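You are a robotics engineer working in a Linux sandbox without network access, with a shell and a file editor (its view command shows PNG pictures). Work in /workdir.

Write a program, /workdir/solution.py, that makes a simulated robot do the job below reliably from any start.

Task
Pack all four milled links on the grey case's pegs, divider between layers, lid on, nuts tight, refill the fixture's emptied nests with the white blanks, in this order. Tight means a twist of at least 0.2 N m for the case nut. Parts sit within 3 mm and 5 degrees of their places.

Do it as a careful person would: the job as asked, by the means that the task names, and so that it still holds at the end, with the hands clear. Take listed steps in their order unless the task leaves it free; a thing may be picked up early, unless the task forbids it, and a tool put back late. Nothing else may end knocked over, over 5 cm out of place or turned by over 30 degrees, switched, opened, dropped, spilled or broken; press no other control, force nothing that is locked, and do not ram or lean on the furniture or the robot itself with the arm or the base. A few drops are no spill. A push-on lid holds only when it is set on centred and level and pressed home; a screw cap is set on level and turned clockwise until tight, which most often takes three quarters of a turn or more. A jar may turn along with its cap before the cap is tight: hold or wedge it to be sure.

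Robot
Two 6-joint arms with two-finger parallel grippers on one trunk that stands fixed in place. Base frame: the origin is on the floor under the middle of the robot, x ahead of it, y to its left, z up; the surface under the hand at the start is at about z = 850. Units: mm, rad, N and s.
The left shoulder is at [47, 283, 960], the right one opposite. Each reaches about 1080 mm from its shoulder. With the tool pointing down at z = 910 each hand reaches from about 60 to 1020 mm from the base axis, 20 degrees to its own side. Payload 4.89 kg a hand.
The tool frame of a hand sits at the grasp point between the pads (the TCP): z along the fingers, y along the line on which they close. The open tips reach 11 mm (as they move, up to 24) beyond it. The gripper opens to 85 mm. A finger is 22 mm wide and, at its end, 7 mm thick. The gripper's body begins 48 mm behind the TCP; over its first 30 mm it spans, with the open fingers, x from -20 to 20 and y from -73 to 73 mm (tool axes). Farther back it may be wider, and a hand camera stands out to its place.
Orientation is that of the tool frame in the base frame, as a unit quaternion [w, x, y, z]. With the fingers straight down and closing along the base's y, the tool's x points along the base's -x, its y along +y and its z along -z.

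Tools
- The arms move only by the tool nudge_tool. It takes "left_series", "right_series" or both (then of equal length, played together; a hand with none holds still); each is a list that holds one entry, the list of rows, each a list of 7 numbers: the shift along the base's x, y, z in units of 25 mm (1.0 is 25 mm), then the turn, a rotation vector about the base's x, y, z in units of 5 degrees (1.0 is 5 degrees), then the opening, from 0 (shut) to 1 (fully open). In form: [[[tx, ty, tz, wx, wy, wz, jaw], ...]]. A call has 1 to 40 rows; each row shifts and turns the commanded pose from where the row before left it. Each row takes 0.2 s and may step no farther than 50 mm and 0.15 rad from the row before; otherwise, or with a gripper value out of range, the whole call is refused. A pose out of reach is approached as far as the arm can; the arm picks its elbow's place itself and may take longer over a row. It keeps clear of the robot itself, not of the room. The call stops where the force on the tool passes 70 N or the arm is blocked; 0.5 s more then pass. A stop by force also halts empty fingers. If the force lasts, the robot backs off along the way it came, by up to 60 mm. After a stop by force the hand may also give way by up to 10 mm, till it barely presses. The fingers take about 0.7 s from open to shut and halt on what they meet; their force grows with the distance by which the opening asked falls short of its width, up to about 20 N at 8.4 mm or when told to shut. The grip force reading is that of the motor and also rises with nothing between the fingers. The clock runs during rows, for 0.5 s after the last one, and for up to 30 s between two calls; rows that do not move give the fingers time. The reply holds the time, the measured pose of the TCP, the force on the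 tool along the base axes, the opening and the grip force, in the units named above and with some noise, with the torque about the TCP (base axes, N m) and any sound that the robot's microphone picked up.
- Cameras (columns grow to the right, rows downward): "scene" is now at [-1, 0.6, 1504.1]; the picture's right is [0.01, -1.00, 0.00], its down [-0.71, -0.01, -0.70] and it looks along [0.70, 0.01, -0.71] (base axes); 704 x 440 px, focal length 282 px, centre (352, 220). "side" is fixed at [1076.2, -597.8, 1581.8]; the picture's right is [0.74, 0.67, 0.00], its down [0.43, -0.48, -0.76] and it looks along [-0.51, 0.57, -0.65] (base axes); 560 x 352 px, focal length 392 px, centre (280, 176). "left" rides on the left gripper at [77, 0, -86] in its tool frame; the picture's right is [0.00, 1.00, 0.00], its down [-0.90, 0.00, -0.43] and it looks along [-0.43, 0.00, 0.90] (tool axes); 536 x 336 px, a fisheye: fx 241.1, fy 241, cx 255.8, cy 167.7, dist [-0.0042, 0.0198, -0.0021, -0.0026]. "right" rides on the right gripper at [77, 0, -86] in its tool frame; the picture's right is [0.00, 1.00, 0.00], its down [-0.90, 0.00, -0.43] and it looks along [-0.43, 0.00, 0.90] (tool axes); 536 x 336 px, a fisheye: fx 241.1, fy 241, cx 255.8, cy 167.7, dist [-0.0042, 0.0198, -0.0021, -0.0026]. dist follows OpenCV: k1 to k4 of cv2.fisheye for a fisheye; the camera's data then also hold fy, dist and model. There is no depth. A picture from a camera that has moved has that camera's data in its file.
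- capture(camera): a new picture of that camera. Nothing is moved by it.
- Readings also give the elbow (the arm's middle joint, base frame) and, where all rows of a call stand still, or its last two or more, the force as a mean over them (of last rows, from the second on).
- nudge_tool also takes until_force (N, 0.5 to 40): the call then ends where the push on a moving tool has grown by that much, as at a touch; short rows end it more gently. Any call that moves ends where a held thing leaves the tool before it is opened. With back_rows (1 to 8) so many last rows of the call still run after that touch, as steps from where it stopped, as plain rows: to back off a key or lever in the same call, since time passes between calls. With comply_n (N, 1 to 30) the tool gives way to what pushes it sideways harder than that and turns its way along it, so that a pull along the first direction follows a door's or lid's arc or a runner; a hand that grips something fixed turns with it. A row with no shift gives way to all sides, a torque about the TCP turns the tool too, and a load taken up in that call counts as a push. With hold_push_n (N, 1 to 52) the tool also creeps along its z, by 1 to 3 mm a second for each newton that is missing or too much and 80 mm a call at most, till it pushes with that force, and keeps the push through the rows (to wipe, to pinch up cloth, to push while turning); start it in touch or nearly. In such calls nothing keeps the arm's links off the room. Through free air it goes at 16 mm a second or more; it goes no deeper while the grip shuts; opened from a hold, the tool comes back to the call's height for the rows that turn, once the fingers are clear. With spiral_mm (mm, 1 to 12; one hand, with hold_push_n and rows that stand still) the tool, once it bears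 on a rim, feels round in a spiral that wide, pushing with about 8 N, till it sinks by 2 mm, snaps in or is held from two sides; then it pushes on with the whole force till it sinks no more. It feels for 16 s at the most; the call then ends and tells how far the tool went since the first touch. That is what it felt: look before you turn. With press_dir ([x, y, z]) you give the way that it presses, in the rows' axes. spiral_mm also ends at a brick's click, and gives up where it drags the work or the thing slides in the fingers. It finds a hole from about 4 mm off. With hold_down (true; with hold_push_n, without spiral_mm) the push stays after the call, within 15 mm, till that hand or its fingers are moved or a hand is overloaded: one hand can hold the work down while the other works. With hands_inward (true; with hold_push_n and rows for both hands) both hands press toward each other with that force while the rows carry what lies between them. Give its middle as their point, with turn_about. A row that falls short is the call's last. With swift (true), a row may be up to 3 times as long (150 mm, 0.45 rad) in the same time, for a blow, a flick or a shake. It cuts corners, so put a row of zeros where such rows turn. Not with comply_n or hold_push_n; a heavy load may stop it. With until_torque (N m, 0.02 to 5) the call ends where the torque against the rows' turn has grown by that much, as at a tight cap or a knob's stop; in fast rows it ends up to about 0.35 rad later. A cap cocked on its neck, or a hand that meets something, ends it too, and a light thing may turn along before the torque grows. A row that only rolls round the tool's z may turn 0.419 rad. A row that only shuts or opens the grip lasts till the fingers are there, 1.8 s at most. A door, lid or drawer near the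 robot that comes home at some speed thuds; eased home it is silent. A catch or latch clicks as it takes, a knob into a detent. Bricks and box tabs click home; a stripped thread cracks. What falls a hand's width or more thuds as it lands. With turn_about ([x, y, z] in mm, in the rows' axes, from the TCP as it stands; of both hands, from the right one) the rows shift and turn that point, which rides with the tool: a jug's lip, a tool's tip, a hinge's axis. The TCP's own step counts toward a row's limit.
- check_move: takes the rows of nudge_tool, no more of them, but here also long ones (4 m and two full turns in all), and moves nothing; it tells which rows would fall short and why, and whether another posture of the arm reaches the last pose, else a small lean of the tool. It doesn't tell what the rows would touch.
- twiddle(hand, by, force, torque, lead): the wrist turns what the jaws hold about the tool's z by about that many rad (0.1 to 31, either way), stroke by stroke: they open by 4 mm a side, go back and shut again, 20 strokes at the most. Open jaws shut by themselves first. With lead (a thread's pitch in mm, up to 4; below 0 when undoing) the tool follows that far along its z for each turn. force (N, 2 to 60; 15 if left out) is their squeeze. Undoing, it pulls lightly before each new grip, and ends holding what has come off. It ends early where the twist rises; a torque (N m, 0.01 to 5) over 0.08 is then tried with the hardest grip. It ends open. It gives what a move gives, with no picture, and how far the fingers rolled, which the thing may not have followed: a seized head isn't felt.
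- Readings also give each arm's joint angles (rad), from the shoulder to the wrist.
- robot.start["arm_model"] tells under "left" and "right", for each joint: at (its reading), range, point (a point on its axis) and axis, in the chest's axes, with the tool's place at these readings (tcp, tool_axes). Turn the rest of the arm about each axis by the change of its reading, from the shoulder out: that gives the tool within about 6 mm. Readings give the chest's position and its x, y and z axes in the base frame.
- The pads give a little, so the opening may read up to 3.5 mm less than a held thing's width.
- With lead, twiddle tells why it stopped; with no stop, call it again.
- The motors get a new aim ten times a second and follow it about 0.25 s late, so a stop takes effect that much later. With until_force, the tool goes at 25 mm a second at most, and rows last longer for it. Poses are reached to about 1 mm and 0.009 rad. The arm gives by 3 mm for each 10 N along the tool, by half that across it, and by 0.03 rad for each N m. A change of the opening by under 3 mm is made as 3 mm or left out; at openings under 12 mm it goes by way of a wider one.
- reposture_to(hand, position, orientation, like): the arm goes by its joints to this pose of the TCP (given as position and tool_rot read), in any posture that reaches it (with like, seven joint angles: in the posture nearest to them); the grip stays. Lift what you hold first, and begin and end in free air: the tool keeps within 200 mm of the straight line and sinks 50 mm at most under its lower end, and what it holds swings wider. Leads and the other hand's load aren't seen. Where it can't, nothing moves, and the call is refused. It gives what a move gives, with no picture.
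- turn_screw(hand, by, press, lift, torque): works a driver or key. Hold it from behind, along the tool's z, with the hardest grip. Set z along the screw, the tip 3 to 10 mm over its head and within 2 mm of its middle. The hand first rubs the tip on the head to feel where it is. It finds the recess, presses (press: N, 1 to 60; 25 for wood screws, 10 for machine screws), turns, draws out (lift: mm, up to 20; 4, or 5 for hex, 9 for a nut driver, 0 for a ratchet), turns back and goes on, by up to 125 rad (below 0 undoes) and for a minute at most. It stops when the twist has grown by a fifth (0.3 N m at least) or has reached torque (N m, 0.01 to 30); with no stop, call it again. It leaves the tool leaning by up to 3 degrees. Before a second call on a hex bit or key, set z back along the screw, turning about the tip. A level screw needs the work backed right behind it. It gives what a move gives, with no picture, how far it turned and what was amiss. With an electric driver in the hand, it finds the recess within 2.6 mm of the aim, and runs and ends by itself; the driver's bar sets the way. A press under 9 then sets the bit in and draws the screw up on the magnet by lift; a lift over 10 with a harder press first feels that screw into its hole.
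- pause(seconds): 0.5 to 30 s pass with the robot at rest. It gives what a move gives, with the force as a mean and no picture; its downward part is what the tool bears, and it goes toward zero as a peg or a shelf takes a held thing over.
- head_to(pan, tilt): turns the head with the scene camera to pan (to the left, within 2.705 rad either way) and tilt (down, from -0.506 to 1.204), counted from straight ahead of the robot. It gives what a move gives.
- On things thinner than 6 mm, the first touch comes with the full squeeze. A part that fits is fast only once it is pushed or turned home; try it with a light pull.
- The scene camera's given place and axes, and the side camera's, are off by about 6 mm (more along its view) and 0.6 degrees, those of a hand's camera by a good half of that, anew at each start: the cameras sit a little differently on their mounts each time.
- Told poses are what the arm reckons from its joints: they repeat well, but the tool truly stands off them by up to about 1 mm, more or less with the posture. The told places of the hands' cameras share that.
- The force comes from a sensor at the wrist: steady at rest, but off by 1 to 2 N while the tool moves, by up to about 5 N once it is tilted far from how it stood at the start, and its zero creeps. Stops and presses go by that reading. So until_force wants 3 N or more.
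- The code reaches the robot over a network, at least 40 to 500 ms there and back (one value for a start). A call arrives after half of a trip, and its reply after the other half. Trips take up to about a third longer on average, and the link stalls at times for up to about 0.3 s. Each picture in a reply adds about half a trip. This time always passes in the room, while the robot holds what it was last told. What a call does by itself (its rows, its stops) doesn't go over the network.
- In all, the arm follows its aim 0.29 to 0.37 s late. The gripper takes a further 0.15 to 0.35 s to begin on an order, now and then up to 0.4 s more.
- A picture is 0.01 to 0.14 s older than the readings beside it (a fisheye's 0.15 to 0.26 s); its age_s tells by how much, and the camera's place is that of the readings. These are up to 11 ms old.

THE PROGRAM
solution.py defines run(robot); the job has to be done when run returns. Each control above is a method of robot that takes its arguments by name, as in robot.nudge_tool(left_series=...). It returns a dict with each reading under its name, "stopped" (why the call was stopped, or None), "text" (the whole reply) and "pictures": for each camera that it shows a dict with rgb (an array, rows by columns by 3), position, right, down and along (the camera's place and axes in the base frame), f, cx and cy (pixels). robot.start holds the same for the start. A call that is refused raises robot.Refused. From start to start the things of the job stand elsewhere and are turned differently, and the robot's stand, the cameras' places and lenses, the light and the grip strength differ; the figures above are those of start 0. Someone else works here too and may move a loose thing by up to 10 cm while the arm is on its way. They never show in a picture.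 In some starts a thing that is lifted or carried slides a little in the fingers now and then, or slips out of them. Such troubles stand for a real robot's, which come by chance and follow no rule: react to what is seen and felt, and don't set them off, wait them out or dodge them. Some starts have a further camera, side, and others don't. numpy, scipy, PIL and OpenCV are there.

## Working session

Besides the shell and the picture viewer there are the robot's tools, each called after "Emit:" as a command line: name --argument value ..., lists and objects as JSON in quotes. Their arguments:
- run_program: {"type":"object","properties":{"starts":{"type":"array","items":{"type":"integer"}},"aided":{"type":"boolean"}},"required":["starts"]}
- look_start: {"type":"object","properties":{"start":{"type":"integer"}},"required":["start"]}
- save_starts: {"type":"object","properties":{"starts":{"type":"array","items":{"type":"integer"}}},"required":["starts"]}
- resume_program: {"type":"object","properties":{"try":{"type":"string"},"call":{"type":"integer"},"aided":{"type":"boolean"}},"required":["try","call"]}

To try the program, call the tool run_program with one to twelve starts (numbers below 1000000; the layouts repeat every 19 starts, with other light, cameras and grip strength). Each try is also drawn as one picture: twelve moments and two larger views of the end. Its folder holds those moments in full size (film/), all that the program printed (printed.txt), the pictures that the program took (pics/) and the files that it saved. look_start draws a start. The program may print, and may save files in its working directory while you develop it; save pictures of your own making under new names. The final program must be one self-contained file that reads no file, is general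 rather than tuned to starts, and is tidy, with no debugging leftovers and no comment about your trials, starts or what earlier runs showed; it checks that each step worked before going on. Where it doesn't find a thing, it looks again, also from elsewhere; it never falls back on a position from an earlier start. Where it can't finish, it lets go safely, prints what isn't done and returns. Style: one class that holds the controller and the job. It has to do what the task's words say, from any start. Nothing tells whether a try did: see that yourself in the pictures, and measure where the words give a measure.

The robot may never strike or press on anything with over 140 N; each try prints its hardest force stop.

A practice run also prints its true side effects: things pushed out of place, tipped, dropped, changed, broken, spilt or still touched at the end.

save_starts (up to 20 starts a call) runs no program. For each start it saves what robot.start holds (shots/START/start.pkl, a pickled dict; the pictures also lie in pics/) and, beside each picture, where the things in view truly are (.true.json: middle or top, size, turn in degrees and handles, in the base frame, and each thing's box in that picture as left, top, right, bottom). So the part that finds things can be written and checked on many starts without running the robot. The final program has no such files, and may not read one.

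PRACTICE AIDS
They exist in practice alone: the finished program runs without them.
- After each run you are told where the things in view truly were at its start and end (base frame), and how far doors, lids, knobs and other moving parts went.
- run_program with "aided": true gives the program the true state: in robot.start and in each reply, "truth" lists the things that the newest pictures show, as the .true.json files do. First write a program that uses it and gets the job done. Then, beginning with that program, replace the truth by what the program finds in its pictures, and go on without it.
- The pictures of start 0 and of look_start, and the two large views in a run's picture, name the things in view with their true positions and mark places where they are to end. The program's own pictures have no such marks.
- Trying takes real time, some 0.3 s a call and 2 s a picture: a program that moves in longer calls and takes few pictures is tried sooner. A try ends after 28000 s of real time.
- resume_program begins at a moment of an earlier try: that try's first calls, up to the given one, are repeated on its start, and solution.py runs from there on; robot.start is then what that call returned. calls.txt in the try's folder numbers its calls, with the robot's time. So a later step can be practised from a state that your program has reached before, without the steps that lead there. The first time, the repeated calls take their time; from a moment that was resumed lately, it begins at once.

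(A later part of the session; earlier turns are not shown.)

```bash
cd /workdir && cat src/1_head* src/2_arms*
```

```text
"""Packs the four milled links into their case, closes it and refills the fixture.

Every part is found by matching a model of its edges to the hand cameras' pictures. Before a part
is set down, it and its place are measured in one and the same picture, so that the errors of arm
and camera cancel; the last millimetre is found by feel. Lengths are in mm and angles in degrees
unless a name says otherwise; poses are 4 x 4 matrices in the base frame. A part's own frame has
its origin in the middle of its underside and x along its length.
"""
import itertools
from types import SimpleNamespace

import cv2
import numpy as np
from scipy import fft, ndimage, optimize
from scipy.spatial.transform import Rotation

HANDS = ("left", "right")
SIDE = {"left": 1, "right": -1}
SHOULDER = {hand: (60.0, 420.0 * SIDE[hand], 960.0) for hand in HANDS}
ARM_LENGTH = 817.2
BENCH_Z = 850.0
FULL_OPENING = 85.3
UP = (0.0, 0.0, 1.0)
LEAN = 25.5  # of the tool, so that its camera looks straight down

# Points of the bench to look at, in this order, until a thing is found, and the headings and leans to look with.
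LOOKOUTS = ((520, -200), (520, 200), (720, -380), (760, 0), (520, 0), (830, -80), (830, 140), (700, -180),
            (450, -450), (450, 420), (330, -150), (330, 150))
STANCES = ((0, 10), (90, LEAN), (90, 35), (-90, LEAN), (-90, 45), (0, -10), (0, -25))

# Length, width and height of the parts, and of the other postures in which they can come to rest after a fall.
SIZE = {
    "link": (100, 32, 16), "blank": (100, 32, 16), "nut": (26, 26, 16), "divider": (134, 104, 3), "lid": (142, 112, 4),
    "bar on edge": (100, 16, 32), "link upside down": (100, 32, 16), "link on end": (16, 32, 100),
    "nut upside down": (26, 26, 16), "nut on edge": (16, 26, 26),
}
BARS, PLATES, ROUND = ("link", "blank"), ("divider", "lid"), ("nut", "nut upside down")
NUTS = (*ROUND, "nut on edge")
QUARTER_TURNED = {"link upside down": "link on end", "link on end": "link",
                  "nut upside down": "nut on edge", "nut on edge": "nut"}
GRIP_WIDTH = {**{kind: size[1] for kind, size in SIZE.items()}, "divider": 14, "lid": 60}
TIP_HEIGHT = {"link": 2, "blank": 2, "divider": 5, "lid": 6, "nut": 3, "bar on edge": 18, "nut upside down": 2, "nut on edge": 8}
CASE_FLOOR, CASE_RIM, LID_TOP, STUD_TOP, STUD_X = 4.0, 43.0, 47.0, 59.0, 82.0
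PEG_X, PEG_Y, PEG_HEIGHT, KNOB_Y = 29.0, 34.0, 7.0, 36.0
TRAY_FLOOR, LOOSE_TOP = 4.0, 22.0
NUT_PITCH, NUT_OPENING = 1.0, 37.0
NUT_DROP = 6.5  # how far a nut slides down its stud before the thread takes
TIGHT = 0.2  # N m
NEST_FLOOR, NEST_WALL, NEST_PITCH, FIXTURE_TOP = 77.0, 20.0, 356.0, 101.0
NESTS = ("right nest", "left nest")
GUARD_CORNER = (-180.0, 118.0, 313.0)  # from the left nest; the spindle's guard lies beyond it on all three axes
APRON = 490.0  # from the nests to the middle of the bench's front strip
LARGE = ("divider", "lid", "case", "closed case", *NESTS)
NEST_GRIP = {"right nest": (90, 6.5), "left nest": (-90, -11.5)}  # the tool's heading; where the fingers fit in
STANDS_AT = {"link": TRAY_FLOOR, "right nest": NEST_FLOOR, "left nest": NEST_FLOOR}

# Solid pieces, each as two corners and its height over the bench: of half the case, of a nest, of the fixture.
CASE_BLOCKS = (((-71, 53), (71, 56), CASE_RIM), ((68, -56), (71, 56), CASE_RIM), ((68, -11), (93, 11), CASE_RIM))
NEST_BLOCKS = (((-52, -44), (-39, 53), 93), ((16, -52), (43, -26), 91), ((16, 9), (43, 35), 91), ((43, -50), (75, 50), 93))
FIXTURE_BLOCKS = (((-24, -122), (90, 489), NEST_FLOOR), ((-26, -68), (86, -50), 97), ((-26, 406), (86, 424), 97),
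                  ((-150, 72), (-24, 205), 60), ((-85, 62), (-45, 265), 72))

# Offsets to try where a part does not go in, in units of its play.
RING = [(0, 0), (1, 0), (-1, 0), (0.5, 0.9), (-0.5, -0.9), (-0.5, 0.9), (0.5, -0.9)]
PROBES = [(0, 0)] + RING + [(1.8 * x, 1.8 * y) for x, y in RING]

# How far a pose may stray from its first guess: shifts in mm, turns in degrees.
ON_BENCH = (20, 20, 0.15, 0.1, 0.1, 10)
RESTING = (20, 20, 1.0, 0.1, 0.1, 10)
ON_UNKNOWN_LEVEL = (20, 20, 3.0, 0.1, 0.1, 10)
IN_HAND = (5, 5, 3.0, 1.5, 1.5, 5)
NOT_TIPPED = (5, 5, 0.3, 0.15, 0.15, 5)
SLID_DOWN = (0.3, 0.3, 6.0, 1.0, 1.0, 5)
FALLEN = (20, 20, 10.0, 8.0, 8.0, 10)
TIPS = ((20, 0, 0), (40, 0, 0), (0, 20, 0), (30, 12, 0), (30, -12, 0))  # further first guesses for a fallen part, either way

# Columns of an edge model, and the roles of its points: marks, such as holes, tell a part from what merely has its
# outline; details only help to place it. Points that face nowhere count only on the silhouette.
POINT, TANGENT, FACING, BRIGHTER, ROLE = slice(0, 3), slice(3, 6), slice(6, 9), 9, 10
OUTLINE, MARK, DETAIL = 0, 1, 2


def frame(x=0.0, y=0.0, z=0.0, yaw=0.0):
    pose = turn((0, 0, yaw))
    pose[:3, 3] = x, y, z
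    return pose


def turn(degrees):
    pose = np.eye(4)
    pose[:3, :3] = cv2.Rodrigues(np.radians(np.asarray(degrees, float)))[0]
    return pose


def small_move(six):
    pose = turn(six[3:])
    pose[:3, 3] = six[:3]
    return pose


def six_of(pose):
    return np.r_[pose[:3, 3], Rotation.from_matrix(pose[:3, :3]).as_rotvec(degrees=True)]


def shifted(pose, x=0.0, y=0.0, z=0.0):
    return frame(x, y, z) @ pose


def carried(pose, points):
    return np.asarray(points, float) @ pose[:3, :3].T + pose[:3, 3]


def yaw_of(pose):
    return float(np.degrees(np.arctan2(-pose[0, 1], pose[1, 1])))


def tilt_of(pose):
    return float(np.degrees(np.arccos(min(1.0, abs(pose[2, 2])))))


def levelled(pose):
    return frame(*pose[:3, 3], yaw_of(pose))


def apart(a, b):
    return float(np.linalg.norm(a[:2, 3] - b[:2, 3]))


def twist_between(a, b):
    """The turn about the vertical between two poses of a part whose ends are alike."""
    return (yaw_of(a) - yaw_of(b) + 90) % 180 - 90


def coincide(pose, seat, tolerance):
    """Whether a part whose ends are alike lies at this seat."""
    angle = max(tilt_of(pose), abs(twist_between(pose, seat)))
    return apart(pose, seat) < tolerance and (pose - seat)[2, 3] < tolerance + 0.5 and angle < tolerance + 1


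def tool_pose(x, y, z, yaw=0.0, lean=0.0):
    """The fingers point down; a lean brings the camera over them and the wrist the other way."""
    return frame(x, y, z, yaw) @ turn((0, 180 + lean, 0))


def poses_between(start, goal, step):
    """Evenly spaced poses that end at the goal; the turn about the vertical never goes round the back."""
    shift, swing = goal[:3, 3] - start[:3, 3], yaw_of(goal) - yaw_of(start)
    rest = six_of(frame(yaw=-swing) @ goal @ np.linalg.inv(start))[3:]
    count = int(np.ceil(max(1, np.linalg.norm(shift) / step, np.hypot(swing, np.linalg.norm(rest)) / 8)))
    upright = shifted(start, *-start[:3, 3])
    return [frame(*start[:3, 3] + shift * share, swing * share) @ turn(rest * share) @ upright
            for share in np.linspace(0, 1, count + 1)[1:]]


def approach(tool):
    """The pose from which the fingers come down around a part: above the grip, in the plane of their pads."""
    up = UP - tool[2, 1] * tool[:3, 1]
    return shifted(tool, *28 * up / np.linalg.norm(up))


def tip_reach(width):
    """How far the fingertips reach beyond the TCP at this opening."""
    return float(np.interp(width, (13, 25, 32, 38, 51, 65, 85), (25, 24.6, 24, 23.4, 21.3, 18.3, 11.5)))


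def brassiness(colours):
    """About 0.5 for brass and 0 for grey or orange."""
    red, green, blue = np.moveaxis(colours, -1, 0)
    return np.clip((green - blue) / (green + blue + 12), 0, 1) * (0.95 * green < red) * (red < 1.9 * green)


def box_corners(xs, ys, zs):
    return np.array(list(itertools.product(xs, ys, zs)), float)


def edge(a, b, z, brighter=1, role=OUTLINE, facing=UP, margin=0.0, step=4.0):
    """Points on a level edge; brighter tells whether its left side tends to be the brighter one."""
    a, b = np.array([*a, z], float), np.array([*b, z], float)
    length = np.linalg.norm(b - a)
    tangent = (b - a) / length
    count = max(2, round((length - 2 * margin) / step))
    along = margin + (np.arange(count) + 0.5) * (length - 2 * margin) / count
    return np.c_[a + along[:, None] * tangent, np.tile([*tangent, *facing, brighter, role], (count, 1))]


def rectangle(xs, ys, z, brighter=1, role=OUTLINE, margin=1.5, step=4.0, foot=False):
    """The edges of a top face, or those at the foot of a block, which show from their own side."""
    (x0, x1), (y0, y1) = sorted(xs), sorted(ys)
    corners = [(x0, y0), (x1, y0), (x1, y1), (x0, y1), (x0, y0)]
    outward = [(0, -1, 0), (1, 0, 0), (0, 1, 0), (-1, 0, 0)]
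    return np.vstack([edge(corners[i], corners[i + 1], z, brighter, role, outward[i] if foot else UP, margin, step)
                      for i in range(4)])


def circle(x, y, z, radius, brighter=1, role=OUTLINE, count=16, facing=(0.0, 1.0)):
    """Points on a level circle; facing tells from where they show, in parts outward and upward."""
    angle = np.linspace(0, 2 * np.pi, count, endpoint=False)
    cos, sin, one = np.cos(angle), np.sin(angle), np.ones(count)
    return np.c_[x + radius * cos, y + radius * sin, z * one, -sin, cos, 0 * one,
                 facing[0] * cos, facing[0] * sin, facing[1] * one, brighter * one, role * one]


def knurled_head(top, foot):
    """The rims, each as height and radius, where they outline a nut's head; the near top rim only glares."""
    return np.vstack([circle(0, 0, *top, count=36, facing=(-0.9, 0.35)), circle(0, 0, *foot, count=30, facing=(1, 0))])


def nut_on_edge():
    """A nut that stands on its knurls, with its top toward -x."""
    pose = frame(8, 0, 13) @ turn((0, -90, 0))
    model = np.vstack([circle(0, 0, z, radius, 0, count=count, facing=(0, 0))
                       for z, radius, count in ((15.4, 13.0, 36), (5.9, 12.65, 36), (0.3, 6.5, 18))])
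    model[:, POINT], model[:, TANGENT] = carried(pose, model[:, POINT]), model[:, TANGENT] @ pose[:3, :3].T
    return model


def eared_outline(z, ear_end):
    """The outline that case and lid share: a plate with an ear at each end."""
    plate = rectangle((-71, 71), (-56, 56), z, margin=7)
    ears = [rectangle((s * 66, s * ear_end), (-11, 11), z, margin=5, step=2.0) for s in (1, -1)]
    return np.vstack([plate[np.abs(plate[:, 1]) > 13]] + [e[np.abs(e[:, 0]) > 73] for e in ears])


def nest_model(out, plate_hole, blocks):
    """One end of the fixture, seen from the floor of its near nest; out is the way to that end."""
    plate_end = out * (plate_hole + 25)
    parts = [circle(x, out * plate_hole, 0.4, 4.5, -1, MARK) for x in (-0.7, 65.5)]
    parts += [circle(x, out * 59.05, 19.5, 5.9, -1, MARK) for x in (-7.7, 66.7)]
    parts += [edge((x, out * 78), (x, plate_end), 0.4, 0, margin=3) for x in (-24.4, 90.5)]
    parts += [edge((-24.4, plate_end), (90.5, plate_end), 0.4, 0, margin=3),
              edge((-25.6, out * 67.9), (86, out * 67.9), 19.5, 0, margin=3),
              rectangle((-51.8, -39), (-43.6, 53.1), 15.7),
              rectangle((43, 75), (-50, 50), 16, 0)]
    parts += [circle(29.5, y, 14.2, 6.5, 0) for y in blocks]
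    return np.vstack(parts)


def build_models():
    bar = [rectangle((-50, 50), (-16, 16), 16, step=3.0),
           rectangle((-50, 50), (-16, 16), 0, 0, DETAIL, step=6.0, foot=True)]
    pegs = list(itertools.product((PEG_X, -PEG_X), (PEG_Y, -PEG_Y)))
    return {
        "blank": np.vstack(bar),
        "link": np.vstack(bar[:1] + [circle(s * PEG_Y, 0, 16, 3.85, -1, MARK, 20) for s in (1, -1)]),
        "divider": np.vstack([rectangle((-67, 67), (-52, 52), 3, margin=5)]
                             + [circle(0, s * KNOB_Y, 20, 6.9, 0, DETAIL, 20) for s in (1, -1)]
                             + [circle(x, y, 10, 2.5, 0, DETAIL, 8) for x, y in pegs]),
        "lid": np.vstack([eared_outline(4, 94), rectangle((-30, 30), (-7, 7), 21, -1, DETAIL, 3, 6.0)]
                         + [circle(s * STUD_X, 0, 4, 3.4, -1, MARK) for s in (1, -1)]),
        "case": np.vstack([eared_outline(CASE_RIM, 93), rectangle((-68, 68), (-53, 53), CASE_RIM, -1, margin=5)]),
        "closed case": np.vstack([eared_outline(LID_TOP, 94),
                                  rectangle((-30, 30), (-7, 7), CASE_RIM + 21, -1, OUTLINE, 3, 6.0)]),
        "nut": np.vstack([knurled_head((15.4, 13.0), (5.9, 12.65)), circle(0, 0, 16, 2.95, -1, MARK)]),
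        "nut upside down": np.vstack([knurled_head((10.1, 12.65), (0.6, 13.0)), circle(0, 0, 16, 2.95, -1, MARK),
                                      circle(0, 0, 16, 6.5, 0, DETAIL)]),
        "nut on edge": nut_on_edge(),
        "bar on edge": np.vstack([rectangle((-50, 50), (-8, 8), 32, step=3.0),
                                  rectangle((-50, 50), (-8, 8), 0, 0, DETAIL, step=6.0, foot=True)]
                                 + [edge((s * 50, -s * 6), (s * 50, s * 6), 32, role=MARK, step=1.5) for s in (1, -1)]),
        "right nest": nest_model(-1, 96.6, (23.5, -36.5)),
        "left nest": nest_model(1, 107.5, (20, -42)),
    }


np.set_printoptions(suppress=True, linewidth=200)  #DBG
def trace(*a): print(*a, file=open("log.txt", "a"), flush=True)  #DBG
def show(f): return (f"<{f.kind} {show(f.pose)} sup {f.support:.2f} hol {f.marks:.2f} seen {f.seen:.2f} dbt {f.doubt:.2f}>" if hasattr(f, "kind") else "None" if f is None else "(%.1f %.1f %.1f y%.2f t%.2f)" % (*f[:3, 3], yaw_of(f), tilt_of(f)))  #DBG
MODELS = build_models()
CAMERA_MOUNT = frame(77, 0, -86) @ turn((0, -LEAN, 0)) @ turn((0, 0, 90))
CAMERA_BODY = carried(CAMERA_MOUNT, box_corners((-25, 0, 25), (-20, 20), (-35, 5)))


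class LinkPacker:
    """The controller and the job. A step that cannot go on raises RuntimeError."""

    def __init__(self, robot):
        self.robot = robot
        self.readings = dict(robot.start)
        self.aim = {hand: self.pose(hand) for hand in HANDS}
        self.jaw = {hand: 1.0 for hand in HANDS}
        self.parked = set()
        self.mount_error = {hand: np.eye(4) for hand in HANDS}
        self.bench = {hand: BENCH_Z for hand in HANDS}
        self.held = {hand: None for hand in HANDS}
        self.overviews = []
        self.first_views = []  # of the whole work area, before anything was moved
        self.case = None
        self.divider_in_case = frame(z=CASE_FLOOR + 16)
        self.nests = {}
        self.placed = []
        self.free_spots = []
        self.lost_at = None  # where the part at hand went astray
        self.laid_at = None  # where it was laid down again
        self.failed_grips = []

    # ------------------------------------------------------------------ arms

    def pose(self, hand):
        pose = frame(*self.readings[hand + "_position"])
        pose[:3, :3] = Rotation.from_quat(np.roll(self.readings[hand + "_tool_rot"], -1)).as_matrix()
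        return pose

    def width(self, hand):
        return self.readings[hand + "_gripper_width"]

    @staticmethod
    def wrist_joints(hand, tool):
        """The joint at the forearm's end and the one behind the tool, with the tool at this pose."""
        wrist, offset = carried(tool, (0, 0, -242.0)), 133.3 * SIDE[hand]
        x, y, _ = wrist - SHOULDER[hand]
        heading = np.arctan2(y, x) + np.arcsin(offset / max(np.hypot(x, y), 134.0))
        across = np.array([-np.sin(heading), np.cos(heading), 0.0])
        axis = np.cross(tool[:3, 2], across)
        return np.array([wrist + offset * across - 99.7 * axis / np.linalg.norm(axis), wrist])

    def spare_reach(self, hand, tool):
        """How much farther the arm could stretch with its tool at this pose."""
        return ARM_LENGTH - float(np.linalg.norm(self.wrist_joints(hand, tool)[0] - SHOULDER[hand]))

    def near_guard(self, hand, tool):
        """Whether the wrist would come close to the spindle's guard."""
        if not self.nests:
            return False
        gaps = np.maximum(carried(self.nests["left nest"], GUARD_CORNER) - self.wrist_joints(hand, tool), 0)
        return np.linalg.norm(gaps, axis=1).min() < 85

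    def within_reach(self, hand, tool):
        """The pose, taken to the right as far as the guard needs and drawn back as far as the arm does."""
        poses = (shifted(tool, y=-aside) for aside in range(0, 400, 5))
        tool = next((pose for pose in poses if not self.near_guard(hand, pose)), tool)
        poses = (shifted(tool, x=-back) for back in range(0, 200, 5))
        return next((pose for pose in poses if self.spare_reach(hand, pose) > 8), tool)

    def move(self, hand, *goals, opening=None, step=45.0, still=0, **options):
        """Moves the tool through these poses and tells why it was stopped, or None."""
        if opening is not None:
            self.jaw[hand] = min(1.0, opening / FULL_OPENING)
        path = [self.aim[hand], *goals]
        poses = path[:1] + [pose for a, b in zip(path, path[1:]) for pose in poses_between(a, b, step)]
        poses += path[-1:] * still
        rows = [[*map(float, np.r_[(b - a)[:3, 3] / 25, six_of(b @ np.linalg.inv(a))[3:] / 5]), self.jaw[hand]]
                for a, b in zip(poses, poses[1:])]
        for first in range(0, len(rows), 40):
            self.readings.update(self.robot.nudge_tool(**{hand + "_series": [rows[first:first + 40]]}, **options))
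            if self.readings["stopped"]:
                break
        stopped = self.readings["stopped"]
        drift = six_of(np.linalg.inv(path[-1]) @ self.pose(hand))
        lost_track = stopped or "hold_push_n" in options or np.abs(drift).max() > 3
        self.aim[hand] = self.pose(hand) if lost_track else path[-1] @ small_move(0.25 * drift)
        if stopped or np.abs(drift).max() > 3: trace("   move", hand, show(path[-1]), "->", show(self.pose(hand)), self.readings[hand + "_wrist_force"], self.width(hand), (stopped or "")[:150])  #DBG
        if self.held[hand]:
            self.check_hold(hand)
        return stopped

    def set_opening(self, hand, opening):
        self.move(hand, opening=opening, still=1)

    def settle(self, hand, goal, tolerance):
        """The joints stop a little off their aim, differently each time: comes back until they are close."""
        for attempt in range(6):
            self.move(hand, shifted(goal, z=5) @ frame(1.5, 1.5, 0, 1.5), goal)
            miss = np.hypot(apart(self.pose(hand), goal), twist_between(self.pose(hand), goal))
            if miss < tolerance + 0.04 * attempt:
                break
        trace("   settle", attempt, round(miss, 2))  #DBG

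    def obstacles(self):
        """Roomy boxes around the case, the fixture and its vise, each as pose, two corners and height."""
        if not self.nests:
            return [(frame(), (-2000, -2000), (2000, 2000), FIXTURE_TOP)]
        nest = self.nests["right nest"]
        return [(self.case, (-71, -56), (71, 56), LID_TOP), (self.case, (-95, -13), (95, 13), CASE_RIM + 25),
                (nest, (-55, -122), (120, 490), FIXTURE_TOP), (nest, (-155, 70), (120, 260), FIXTURE_TOP)]

    def blocks(self):
        """Boxes that closely fit the case's walls, the fixture and the parts in their places."""
        if not self.nests:
            return []
        boxes = [(self.case @ frame(yaw=yaw), *box) for yaw in (0, 180) for box in CASE_BLOCKS]
        boxes += [(nest, *box) for nest in self.nests.values() for box in NEST_BLOCKS]
        boxes += [(self.nests["right nest"], *box) for box in FIXTURE_BLOCKS]
        for place in self.placed:
            seat, (length, width, height) = place.seat(), SIZE[place.kind]
            boxes.append((seat, (-length / 2, -width / 2), (length / 2, width / 2), seat[2, 3] - BENCH_Z + height))
        return boxes

    def depths(self, hand, points, boxes, floor=0.0, margin=0.0):
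        """How deep these points lie under the tops of the boxes, or elsewhere under this height over the bench."""
        tops = np.full(len(points), floor)
        for pose, low, high, top in boxes:
            local = carried(np.linalg.inv(pose), points)[:, :2]
            inside = np.all((local + margin > low) & (local - margin < high), axis=1)
            tops[inside] = np.maximum(tops[inside], top)
        return self.bench[hand] + tops - points[:, 2]

    def rise_needed(self, hand, tool):
        """How much higher the tool has to be for gripper, camera and load to clear all things."""
        held = self.held[hand]
        solids = self.gripper_solids(self.width(hand)) + [CAMERA_BODY]
        solids += self.part_solids(held.kind, held.grip) if held else self.gripper_solids(FULL_OPENING)
        points = carried(tool, np.vstack(solids))
        return 14 + self.depths(hand, points, self.obstacles(), LOOSE_TOP if held else STUD_TOP, 22).max()

    def raised(self, hand, tool):
        return shifted(tool, z=max(0.0, self.rise_needed(hand, tool)))

    def travel(self, hand, goal, opening=None):
        """Goes to the goal with the other arm out of the way."""
        self.park(HANDS[hand == "left"])
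        self.parked.discard(hand)
        self.fly(hand, goal, opening)

    def fly(self, hand, goal, opening=None):
        """Goes up, across and down to the goal; a load is carried gently and no higher than it has to be."""
        if self.near_guard(hand, goal):
            raise RuntimeError(f"the {hand} arm would come too close to the guard")
        start, step = self.aim[hand], 25.0 if self.held[hand] else 45.0
        way = [self.within_reach(hand, pose) for pose in [start, *poses_between(start, goal, step - 1)]]
        heights = ndimage.maximum_filter1d([pose[2, 3] + self.rise_needed(hand, pose) for pose in way], 3)
        way = [self.within_reach(hand, shifted(pose, z=max(0.0, z - pose[2, 3]))) for pose, z in zip(way, heights)]
        stopped = way[0][2, 3] > start[2, 3] + 1 and self.move(hand, way[0], step=step)
        stopped = stopped or self.move(hand, *way[1:], goal, opening=opening, step=step, still=2)
        if stopped:
            nearest = np.argmin([np.linalg.norm((pose - self.pose(hand))[:3, 3]) for pose in (*way, goal)])
            self.move(hand, (start, *way)[nearest], step=15.0)
            raise RuntimeError(f"the {hand} arm was stopped on its way")
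        if np.linalg.norm(self.pose(hand)[:3, 3] - goal[:3, 3]) > 15:
            raise RuntimeError(f"the {hand} arm did not reach its goal")

    def park(self, hand):
        if hand not in self.parked:
            self.fly(hand, tool_pose(330, 430 * SIDE[hand], 1080), None if self.held[hand] else FULL_OPENING)
            self.parked.add(hand)

    def lower(self, hand, depth, force=4.0, step=4.0):
        """Lowers the tool by this much or until it touches, and tells whether it touched."""
        return bool(self.move(hand, shifted(self.aim[hand], z=-depth), step=step, until_force=force))

    def check_hold(self, hand):
        held = self.held[hand]
        if self.width(hand) < GRIP_WIDTH[held.kind] - 5 or "left the" in (self.readings["stopped"] or ""):
            self.held[hand], self.lost_at = None, self.pose(hand) @ held.grip
            raise RuntimeError(f"the {held.kind} slipped out of the fingers")
```

```bash
cd /workdir && cat src/3_vision* src/4_find*
```

```text
    # ------------------------------------------------------------------ pictures

    def look(self, hand):
        self.shots = getattr(self, "shots", 0) + 1; trace("   picture", self.shots, hand, show(self.pose(hand)), self.width(hand), "t", self.readings["t"])  #DBG
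        self.readings.update(self.robot.capture(camera=hand))
        return self.view_of(hand, self.readings["pictures"][hand], self.pose(hand), self.width(hand))

    def view_of(self, hand, picture, tool, width):
        """A picture with its camera's corrected pose and a map of the pixels that show the room."""
        told = np.eye(4)
        u, _, vt = np.linalg.svd(np.array([picture["right"], picture["down"], picture["along"]], float).T)
        told[:3, :3], told[:3, 3] = u @ vt, picture["position"]
        image = cv2.GaussianBlur(picture["rgb"].astype(np.float32), (0, 0), 0.7)
        view = SimpleNamespace(hand=hand, lens=picture, image=image, tool=tool, told=told,
                               camera=told @ self.mount_error[hand])
        rows, columns = np.indices(image.shape[:2])
        view.clear = np.hypot(columns - picture["cx"], rows - picture["cy"]) < 1.1 * picture["f"]
        view.clear[:3] = view.clear[-3:] = view.clear[:, :3] = view.clear[:, -3:] = False
        view = self.without(view, [carried(view.tool, solid) for solid in self.gripper_solids(width)])
        slope = np.linalg.norm(image[:, 2:] - image[:, :-2], axis=2)[view.clear[:, 1:-1]] / 2
        view.faint = float(np.clip(3.0 * np.percentile(slope, 30), 1.5, 5.0))
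        return view

    @staticmethod
    def gripper_solids(width):
        """Convex pieces that cover the gripper, in the tool frame."""
        half, tip = width / 2, tip_reach(width)
        elbow_y, elbow_z = np.interp(width, (0, 85), (54, 64)), np.interp(width, (0, 85), (-58, -84))
        slices = [
            ((11.5, half, half + 7.5, tip), (11.5, half, half + 14, tip - 38)),
            ((13, half, half + 15, tip - 38), (13, half + 1, half + 32, tip - 48), (13, half + 1, half + 32, tip - 57)),
            ((20, half + 1, half + 14, tip - 42), (20, 5, 21, -77)),
            ((14, half + 18, half + 32, tip - 51), (14, elbow_y - 12, elbow_y + 9, elbow_z)),
            ((22, 0, 42, -52), (38, 0, 42, -80)),
        ]
        return [np.vstack([box_corners((-x, 0, x), (side * y0, side * y1), (z,)) for x, y0, y1, z in piece])
                for piece in slices for side in (1, -1)]

    @staticmethod
    def part_solids(kind, pose):
        boxes = [SIZE[kind]] + ([(188, 22, 4), (60, 14, 22)] if kind == "lid" else [])
        spread = np.linspace(-0.5, 0.5, 5)
        return [carried(pose, box_corners(x * spread, y * spread, (0, z))) for x, y, z in boxes]

    def without(self, view, solids):
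        """The view with all that these convex solids hide left out."""
        hidden = np.zeros(view.clear.shape, np.uint8)
        for solid in solids:
            cv2.fillConvexPoly(hidden, cv2.convexHull(np.round(self.project(view, solid)).astype(np.int32)), 1)
        clear = view.clear & (cv2.dilate(hidden, np.ones((5, 5), np.uint8)) == 0)
        return SimpleNamespace(**{**vars(view), "clear": clear})

    @staticmethod
    def project(view, points):
        local = (points - view.camera[:3, 3]) @ view.camera[:3, :3]
        lens = view.lens
        radius = np.hypot(local[..., 0], local[..., 1]) + 1e-9
        angle = np.minimum(np.arctan2(radius, local[..., 2]), 1.45)
        scale = angle * np.polyval([*lens["dist"][::-1], 1.0], angle ** 2) / radius
        return local[..., :2] * scale[..., None] * (lens["f"], lens["fy"]) + (lens["cx"], lens["cy"])

    @staticmethod
    def shows(view, pixels):
        height, width = view.clear.shape
        columns, rows = np.moveaxis(np.round(pixels).astype(int), -1, 0)
        return view.clear[np.clip(rows, 0, height - 1), np.clip(columns, 0, width - 1)]

    def colours(self, view, pose, points):
        """The colours at those of a part's points that show."""
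        pixels = self.project(view, carried(pose, points))
        columns, rows = np.round(pixels[self.shows(view, pixels)]).astype(int).T
        return view.image[rows, columns] + 1.0

    def colour(self, view, pose, points):
        colours = self.colours(view, pose, points)
        return np.median(colours, axis=0) if len(colours) >= 3 else None

    # ------------------------------------------------------------------ edge models

    def visible_edges(self, view, model, pose):
        """The model's points that the camera can see; those that lie in the case may be behind its walls."""
        points = carried(pose, model[:, POINT])
        sight, pixels = view.camera[:3, 3] - points, self.project(view, points)
        seen = np.sum(sight * (model[:, FACING] @ pose[:3, :3].T), axis=1) > 0.15 * np.linalg.norm(sight, axis=1)
        if not model[:, FACING].any():
            seen[cv2.convexHull(pixels.astype(np.float32), returnPoints=False).ravel()] = True
        if self.case is not None:
            depth = self.case[2, 3] + CASE_RIM - points[:, 2]
            in_case, at_rim = (np.abs(carried(np.linalg.inv(self.case), spots)[:, :2])
                               for spots in (points, points + sight * (depth / sight[:, 2])[:, None]))
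            seen &= (depth < 6) | np.any(in_case > (72, 57), axis=1) | np.all(at_rim < (66.5, 51.5), axis=1)
        return model[seen & self.shows(view, pixels)]

    def measure_edges(self, view, model, pose, radius):
        """For each model point: the nearest fitting edge across it, its normal and a weight."""
        points = carried(pose, model[:, POINT])
        pixels = self.project(view, points)
        along = self.project(view, points + 0.1 * model[:, TANGENT] @ pose[:3, :3].T) - pixels
        along /= np.linalg.norm(along, axis=1, keepdims=True)
        normal = np.c_[along[:, 1], -along[:, 0]]
        steps = np.arange(-radius - 0.75, radius + 0.8, 0.25)
        profiles = []
        for aside in (-0.8, 0.0, 0.8):
            at = (pixels + aside * along)[:, None] + normal[:, None] * steps[:, None]
            profiles.append(cv2.remap(view.image, at.astype(np.float32), None, cv2.INTER_CUBIC))
        profile = sum(profiles) / 3
        slope, steps = profile[:, 4:] - profile[:, :-4], steps[2:-2]
        strength = np.linalg.norm(slope, axis=2)
        crosswise = np.linalg.norm(profiles[2] - profiles[0], axis=2)[:, 2:-2] / 1.6
        merit = np.sqrt(strength) * np.exp(-0.5 * (steps / (0.6 * radius)) ** 2)
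        merit *= np.where(slope.sum(axis=2) * model[:, BRIGHTER, None] < 0, 0.5, 1.0)
        merit *= (strength > view.faint) & (crosswise < 0.6 * strength)
        merit = merit[:, 1:-1] * ((strength[:, 1:-1] >= strength[:, :-2]) & (strength[:, 1:-1] > strength[:, 2:]))
        index, best = np.arange(len(points)), merit.argmax(axis=1) + 1
        before, peak, after = (strength[index, best + k] for k in (-1, 0, 1))
        offset = steps[best] + 0.125 * np.clip((before - after) / np.minimum(before - 2 * peak + after, -1e-6), -1, 1)
        weight = (merit.max(axis=1) > 0) * np.minimum(1.0, peak / (4 * view.faint))
        return pixels + normal * offset[:, None], normal, weight

    def fit(self, views, kind, guess, freedom=RESTING, radii=(5, 3.5, 2.5, 1.5, 1.5)):
        """Refines a part's pose on the edges in these views and tells how well the result is borne out."""
        pose, whole = guess, MODELS[kind]
        stiffness = np.diag(1.0 / np.square(freedom))
        if kind in ROUND:
            stiffness[5, 5] = 100.0
        for radius in radii:
            shown = [(view, self.visible_edges(view, whole, pose)) for view in views]
            if min(len(model) for _, model in shown) < 12:
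                return SimpleNamespace(kind=kind, pose=guess, support=0.0, marks=0.0, seen=0.0, doubt=np.inf)
            measured = [self.measure_edges(view, model, pose, radius) for view, model in shown]
            found, normal, weight = map(np.concatenate, zip(*measured))

            def misses(trial):
                pixels = np.vstack([self.project(view, carried(trial, model[:, POINT])) for view, model in shown])
                return np.sum((pixels - found) * normal, axis=1)

            miss = misses(pose)
            jacobian = np.stack([(misses(pose @ small_move(0.01 * unit)) - miss) / 0.01 for unit in np.eye(6)], axis=1)
            for _ in range(4):
                trust = weight / (1 + (4 * miss / radius) ** 2) / 0.5 ** 2
                information = jacobian.T @ (jacobian * trust[:, None]) + stiffness
                pull = jacobian.T @ (trust * miss) + stiffness @ six_of(np.linalg.inv(guess) @ pose)
                pose = pose @ small_move(-np.linalg.solve(information, pull))
                miss = misses(pose)
        matched = (weight > 0) & (np.abs(miss) < 0.9)
        roles = np.concatenate([model[:, ROLE] for _, model in shown])
        main, marks = roles != DETAIL, roles == MARK
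        spread = np.sqrt(np.diag(np.linalg.inv(information)))
        return SimpleNamespace(
            kind=kind, pose=pose,
            support=matched[main].sum() / max(main.sum(), 1),
            marks=matched[marks].sum() / max(marks.sum(), 1),
            seen=main.sum() / np.sum(whole[:, ROLE] != DETAIL) / len(views),
            doubt=float(max(spread[0], spread[1], spread[5])))

    def edge_directions(self, view, xs, ys, z):
        """Edge directions on a level plane, as complex numbers of twice their angle."""
        points = np.stack(np.broadcast_arrays(xs[:, None], ys[None, :], z), axis=-1)
        pixels = self.project(view, points)
        pixels_per_cell = (xs[1] - xs[0]) * view.lens["f"] / np.linalg.norm(points - view.camera[:3, 3], axis=-1)
        plan = cv2.remap(view.image, pixels.astype(np.float32), None, cv2.INTER_LINEAR)
        slope = cv2.Sobel(plan, cv2.CV_32F, 0, 1, scale=1 / 8) + 1j * cv2.Sobel(plan, cv2.CV_32F, 1, 0, scale=1 / 8)
        energy = np.sum(np.abs(slope) ** 2, axis=2) + (1.5 * view.faint * pixels_per_cell) ** 2
        return (np.sum(slope ** 2, axis=2) / energy * self.shows(view, pixels)).astype(np.complex64)

    def candidates(self, view, kind, centre, reach, swing, cell, count):
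        """The level poses around centre at which the part's outline matches the picture best."""
        model = MODELS[kind][MODELS[kind][:, ROLE] != DETAIL]
        radius = np.hypot(model[:, 0], model[:, 1]).max()
        size = fft.next_fast_len(int(2 * (reach + radius) / cell) + 4)
        offsets = (np.arange(size) - size // 2) * cell
        xs, ys = centre[0, 3] + offsets, centre[1, 3] + offsets
        levels = np.round(model[:, 2] / 8)
        layers = [(model[levels == level], fft.fft2(self.edge_directions(
            view, xs, ys, centre[2, 3] + model[levels == level, 2].mean()))) for level in np.unique(levels)]
        steps = 0 if kind == "nut" else int(np.ceil(swing / np.degrees(1.8 * cell / radius)))
        best, best_yaw = np.full((size, size), -1.0), np.zeros((size, size))
        for yaw in yaw_of(centre) + np.linspace(-swing, swing, 2 * steps + 1) * (steps > 0):
            spin, product = np.exp(1j * np.radians(yaw)), 0
            for points, spectrum in layers:
                at = (points[:, 0] + 1j * points[:, 1]) * spin / cell
                template = np.zeros((size, size), np.complex64)
                np.add.at(template, (np.round(at.real).astype(int), np.round(at.imag).astype(int)),
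                          -((points[:, 3] + 1j * points[:, 4]) * spin) ** 2)
                product = product + spectrum * np.conj(fft.fft2(template))
            score = fft.ifft2(product).real / len(model)
            best_yaw[score > best] = yaw
            best = np.maximum(best, score)
        best[np.maximum.outer(np.abs(offsets), np.abs(offsets)) > reach] = -1
        rows, columns = np.nonzero((best == ndimage.maximum_filter(best, int(8 / cell) | 1)) & (best > 0.08))
        order = np.argsort(-best[rows, columns])[:count]
        return [frame(xs[i], ys[j], centre[2, 3], best_yaw[i, j]) for i, j in zip(rows[order], columns[order])]

    def looks_right(self, view, found):
        """Whether colours and marks agree with the kind of part that was matched."""
        kind, pose = found.kind, found.pose
        if kind in ("link", "bar on edge"):
            return found.marks > (0.45 if kind == "link" else 0.65)
        if kind not in ("nut", "blank", *PLATES):
            return True
        length, width, height = SIZE[kind]
        spread = np.array((-0.35, -0.2, 0.2, 0.35))
        top = self.colour(view, pose, box_corners(length * spread * (0.9 if kind == "nut" else 1), width * spread, (height,)))
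        if top is None:
            return False
        red, green, blue = top
        if kind == "divider":
            return red > 1.4 * green and red > 2.0 * blue
        if kind == "nut":
            return found.marks > 0.3 and brassiness(top) > 0.2
        if kind == "lid":
            handle = self.colour(view, pose, box_corners((-20, -10, 0, 10, 20), (-2, 2), (20,)))
            return red < 1.5 * green and (handle is None or handle.sum() < 0.8 * top.sum())
        around = self.colours(view, pose, rectangle((-60, 60), (-32, 32), 0)[:, POINT])
        if len(around) < 10 or np.mean(around[:, 2] / around[:, 0] > 1.35 * blue / red) > 0.6:
            return False  # the blanks in the blue tray are of aluminium
        marks = self.fit([view], "link", pose, (0.05,) * 6, radii=(1.5,)).marks
        return marks < 0.45 and red < 1.5 * blue and top.sum() > 1.15 * np.percentile(around.sum(axis=1), 40)

    def search(self, view, kind, centre, reach, swing=90.0, freedom=RESTING, count=8):
        """All parts of this kind within reach of centre, the best matched first."""
        distance = np.linalg.norm(view.camera[:3, 3] - centre[:3, 3])
        cell = float(np.clip(max(distance / 170, reach / 200), 1.0, 2.2))
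        guesses = self.candidates(view, kind, centre, reach, swing, cell, count)
        if freedom == FALLEN:
            top = frame(z=SIZE[kind][2])
            guesses += [guess @ top @ turn(way * np.array(tip)) @ np.linalg.inv(top)
                        for guess in guesses[:3] for tip in TIPS for way in (1, -1)]
        results = [self.fit([view], kind, guess, freedom) for guess in (centre, *guesses)]
        return self.ranked(found for found in results if found.support > 0.55 and found.seen > 0.3
                           and found.doubt < 4 and self.looks_right(view, found))

    @staticmethod
    def ranked(results):
        """The matches from the best down, each thing only once."""
        results = sorted(results, key=lambda found: -(found.support - 0.3) * np.sqrt(found.seen))
        return [a for i, a in enumerate(results)
                if all(apart(a.pose, b.pose) > (80 if a.kind in LARGE else 20) for b in results[:i])]

    # ------------------------------------------------------------------ finding things

    @staticmethod
    def viewpoint(place, distance, yaw=0.0, lean=LEAN):
        """The tool pose from which the camera looks at the place from this far away."""
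        tool = tool_pose(0, 0, 0, yaw, lean)
        return shifted(tool, *place[:3, 3] - carried(tool @ CAMERA_MOUNT, (0, 0, distance)))

    @staticmethod
    def nearer_hand(place):
        return HANDS[int(place[1, 3] < -50 - 0.4 * max(0, place[0, 3] - 750))]

    def look_over(self, place, distance, hand=None, aside=(0, 0)):
        """Looks down at a place, in the first stance that the arm reaches well, or else from as near as it gets."""
        hand = hand or self.nearer_hand(place)
        poses = [self.raised(hand, self.viewpoint(place, distance, yaw * SIDE[hand], lean) @ frame(*aside))
                 for yaw, lean in STANCES]
        pose = max(poses, key=lambda pose: min(self.spare_reach(hand, pose), 15) - 300 * self.near_guard(hand, pose))
        self.travel(hand, self.within_reach(hand, pose), FULL_OPENING)
        return self.look(hand)

    def survey(self, x, y):
        view = self.look_over(frame(x, y, BENCH_Z), 340)
        view.centre, view.disturbed = (x, y), []
        view.shot = self.shots  #DBG
        self.overviews.append(view)
        return view

    def sightings(self, kind, views):
        """What these overviews show of one kind of thing, the best matched first."""
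        results = []
        for view in views:
            view.camera = view.told @ self.mount_error[view.hand]
            centre = frame(*view.centre, self.bench[view.hand] + STANDS_AT.get(kind, 0))
            swing = 8 if kind in NESTS else 90
            for found in self.search(view, kind, centre, 280, swing, ON_UNKNOWN_LEVEL, count=20 if kind == "nut" else 10):
                untouched = all(apart(found.pose, pose) > 20 for _, pose in view.disturbed)
                if kind not in SIZE or untouched and self.is_loose(kind, found.pose) and self.rests(view.hand, found):
                    results.append(found)
        trace("  sightings", *map(show, self.ranked(results)))  #DBG
        return self.ranked(results)

    def hints(self, kind, tried):
        """Yields where a thing seems to be, each spot twice at most: from the pictures at hand, then from new ones."""
        for lookout in (None, *LOOKOUTS):
            for found in self.sightings(kind, [self.survey(*lookout)] if lookout else self.overviews)[:3]:
                if sum(apart(found.pose, pose) < 15 for pose in tried) < 2:
                    tried.append(found.pose)
                    yield found.pose

    def is_loose(self, kind, pose):
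        """Whether this is neither a part already in its place nor an aluminium blank in a tray or a rear nest."""
        if kind == "blank":
            x, y, _ = pose[:3, 3] - self.nests["right nest"][:3, 3]
            if x > -215 and y < -200 or any(apart(pose, nest @ frame(x=59)) < 15 for nest in self.nests.values()):
                return False
        return all(kind != place.kind or np.linalg.norm((pose - place.seat())[:3, 3]) > 11 for place in self.placed)

    def rests(self, hand, found):
        """Whether a match lies as a real part would: neither sunk into the things around nor floating over them."""
        (length, width, height), spread = SIZE[found.kind], np.linspace(-0.4, 0.4, 7)
        core = carried(found.pose, box_corners(length * spread, width * spread, (height / 2,)))
        hull = np.vstack(self.part_solids(found.kind, found.pose))
        return (np.mean(self.depths(hand, core, self.blocks()) > 4) < 0.5
                and self.depths(hand, hull, self.obstacles(), LOOSE_TOP, 8).max() > -10)

    def clutter(self, spot):
        """The share of sharp edges that the first overviews show on the bench around this spot."""
        patch = box_corners(np.arange(-80, 100, 3), np.arange(-130, 130, 3), (0,))
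        edges = [SimpleNamespace(**{**vars(view), "image": ndimage.morphological_gradient(view.image.mean(axis=2), 3)})
                 for view in self.first_views[:2]]
        return np.mean(np.concatenate([self.colours(view, frame(*spot, BENCH_Z), patch) for view in edges]) > 30)

    def calibrate(self, hand):
        """Finds how the hand's camera sits on its mount, and the bench's height, from views of a plate."""
        for kind in ("lid", "divider")[::-SIDE[hand]]:
            for hint in self.hints(kind, []):
                views = self.views_around(hand, kind, hint)
                if views and self.adjust_mount(hand, kind, views):
                    return
        raise RuntimeError(f"no plate was found to check the {hand} camera on")

    def views_around(self, hand, kind, pose):
        """Pictures of a part from several sides, each with the part's pose in it; begins anew if that moves."""
        stances = ((0, 0, 235, 0), (0, 25, 215, 120), (0, 25, 215, -120), (-80, 28, 205, 0), (0, 25, 320, 0), (80, 28, 205, 0))
        views = []
        for _ in range(14):
            yaw, lean, distance, aside = stances[len(views)]
            tool = self.viewpoint(pose, distance, yaw * SIDE[hand], lean) @ frame(y=aside)
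            self.travel(hand, self.within_reach(hand, tool), FULL_OPENING)
            view = self.look(hand)
            results = [found for found in self.search(view, kind, pose, 130, freedom=(20, 20, 5, 1, 1, 10)) if found.support > 0.75]
            trace("  calibration view", *map(show, results))  #DBG
            if not results:
                return None
            turned = results[0].pose @ frame(yaw=180 * (abs(six_of(np.linalg.inv(pose) @ results[0].pose)[5]) > 90))
            if apart(turned, pose) > (22 if views else 40):
                views = []
            else:
                views.append((view, turned))
            pose = levelled(turned)
            if len(views) == len(stances):
                return views
        return None

    def adjust_mount(self, hand, kind, views):
        first = levelled(views[0][1])

        def unpack(values):
            return small_move(values[:6]), shifted(first, *values[6:9]) @ frame(yaw=values[9])

        def misses(values):
            mount_error, part = unpack(values)
            terms = [values[:6] / (3, 3, 3, 0.4, 0.4, 0.4)]
            for view, model, (found, normal, weight) in measurements:
                view.camera = view.told @ mount_error
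                pixels = self.project(view, carried(part, model[:, POINT]))
                terms.append(np.sum((pixels - found) * normal, axis=1) * np.sqrt(weight) / 0.4)
            return np.concatenate(terms)

        measurements = []
        for view, pose in views:
            model = self.visible_edges(view, MODELS[kind][MODELS[kind][:, ROLE] != DETAIL], pose)
            measurements.append((view, model, self.measure_edges(view, model, pose, 1.5)))
        result = optimize.least_squares(misses, np.zeros(10), loss="soft_l1")
        trace("calibrate", hand, kind, result.x.round(2), show(unpack(result.x)[1]), "miss80", round(np.percentile(np.abs(result.fun), 80), 3))  #DBG
        if np.percentile(np.abs(result.fun), 80) > 1.5:
            return False
        self.mount_error[hand], part = unpack(result.x)
        self.bench[hand] = part[2, 3]
        return True

    def find_fixed(self, kind):
        """Finds the case or a nest and makes sure of it from close by."""
        for hint in self.hints(kind, []):
            view = self.look_over(hint, 260 if kind == "case" else 200, "left" if kind in NESTS else None)
            found = self.find_near(view, kind, hint)
            if found and found.support > 0.75 and found.seen > 0.6:
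                return found.pose
        raise RuntimeError(f"the {kind} was not found")

    def find_near(self, view, kind, last, least=0.65):
        """The case or a nest in this view, at or around the pose where it was last seen."""
        guess = frame(*last[:2, 3], self.bench[view.hand] + STANDS_AT.get(kind, 0), yaw_of(last))
        for reach, swing in ((8, 3), (130, 8 if kind in NESTS else 45)):
            results = self.search(view, kind, guess, reach, swing, count=4)
            trace("  near", *map(show, results))  #DBG
            if results and results[0].support > least:
                return results[0]
        return None
```

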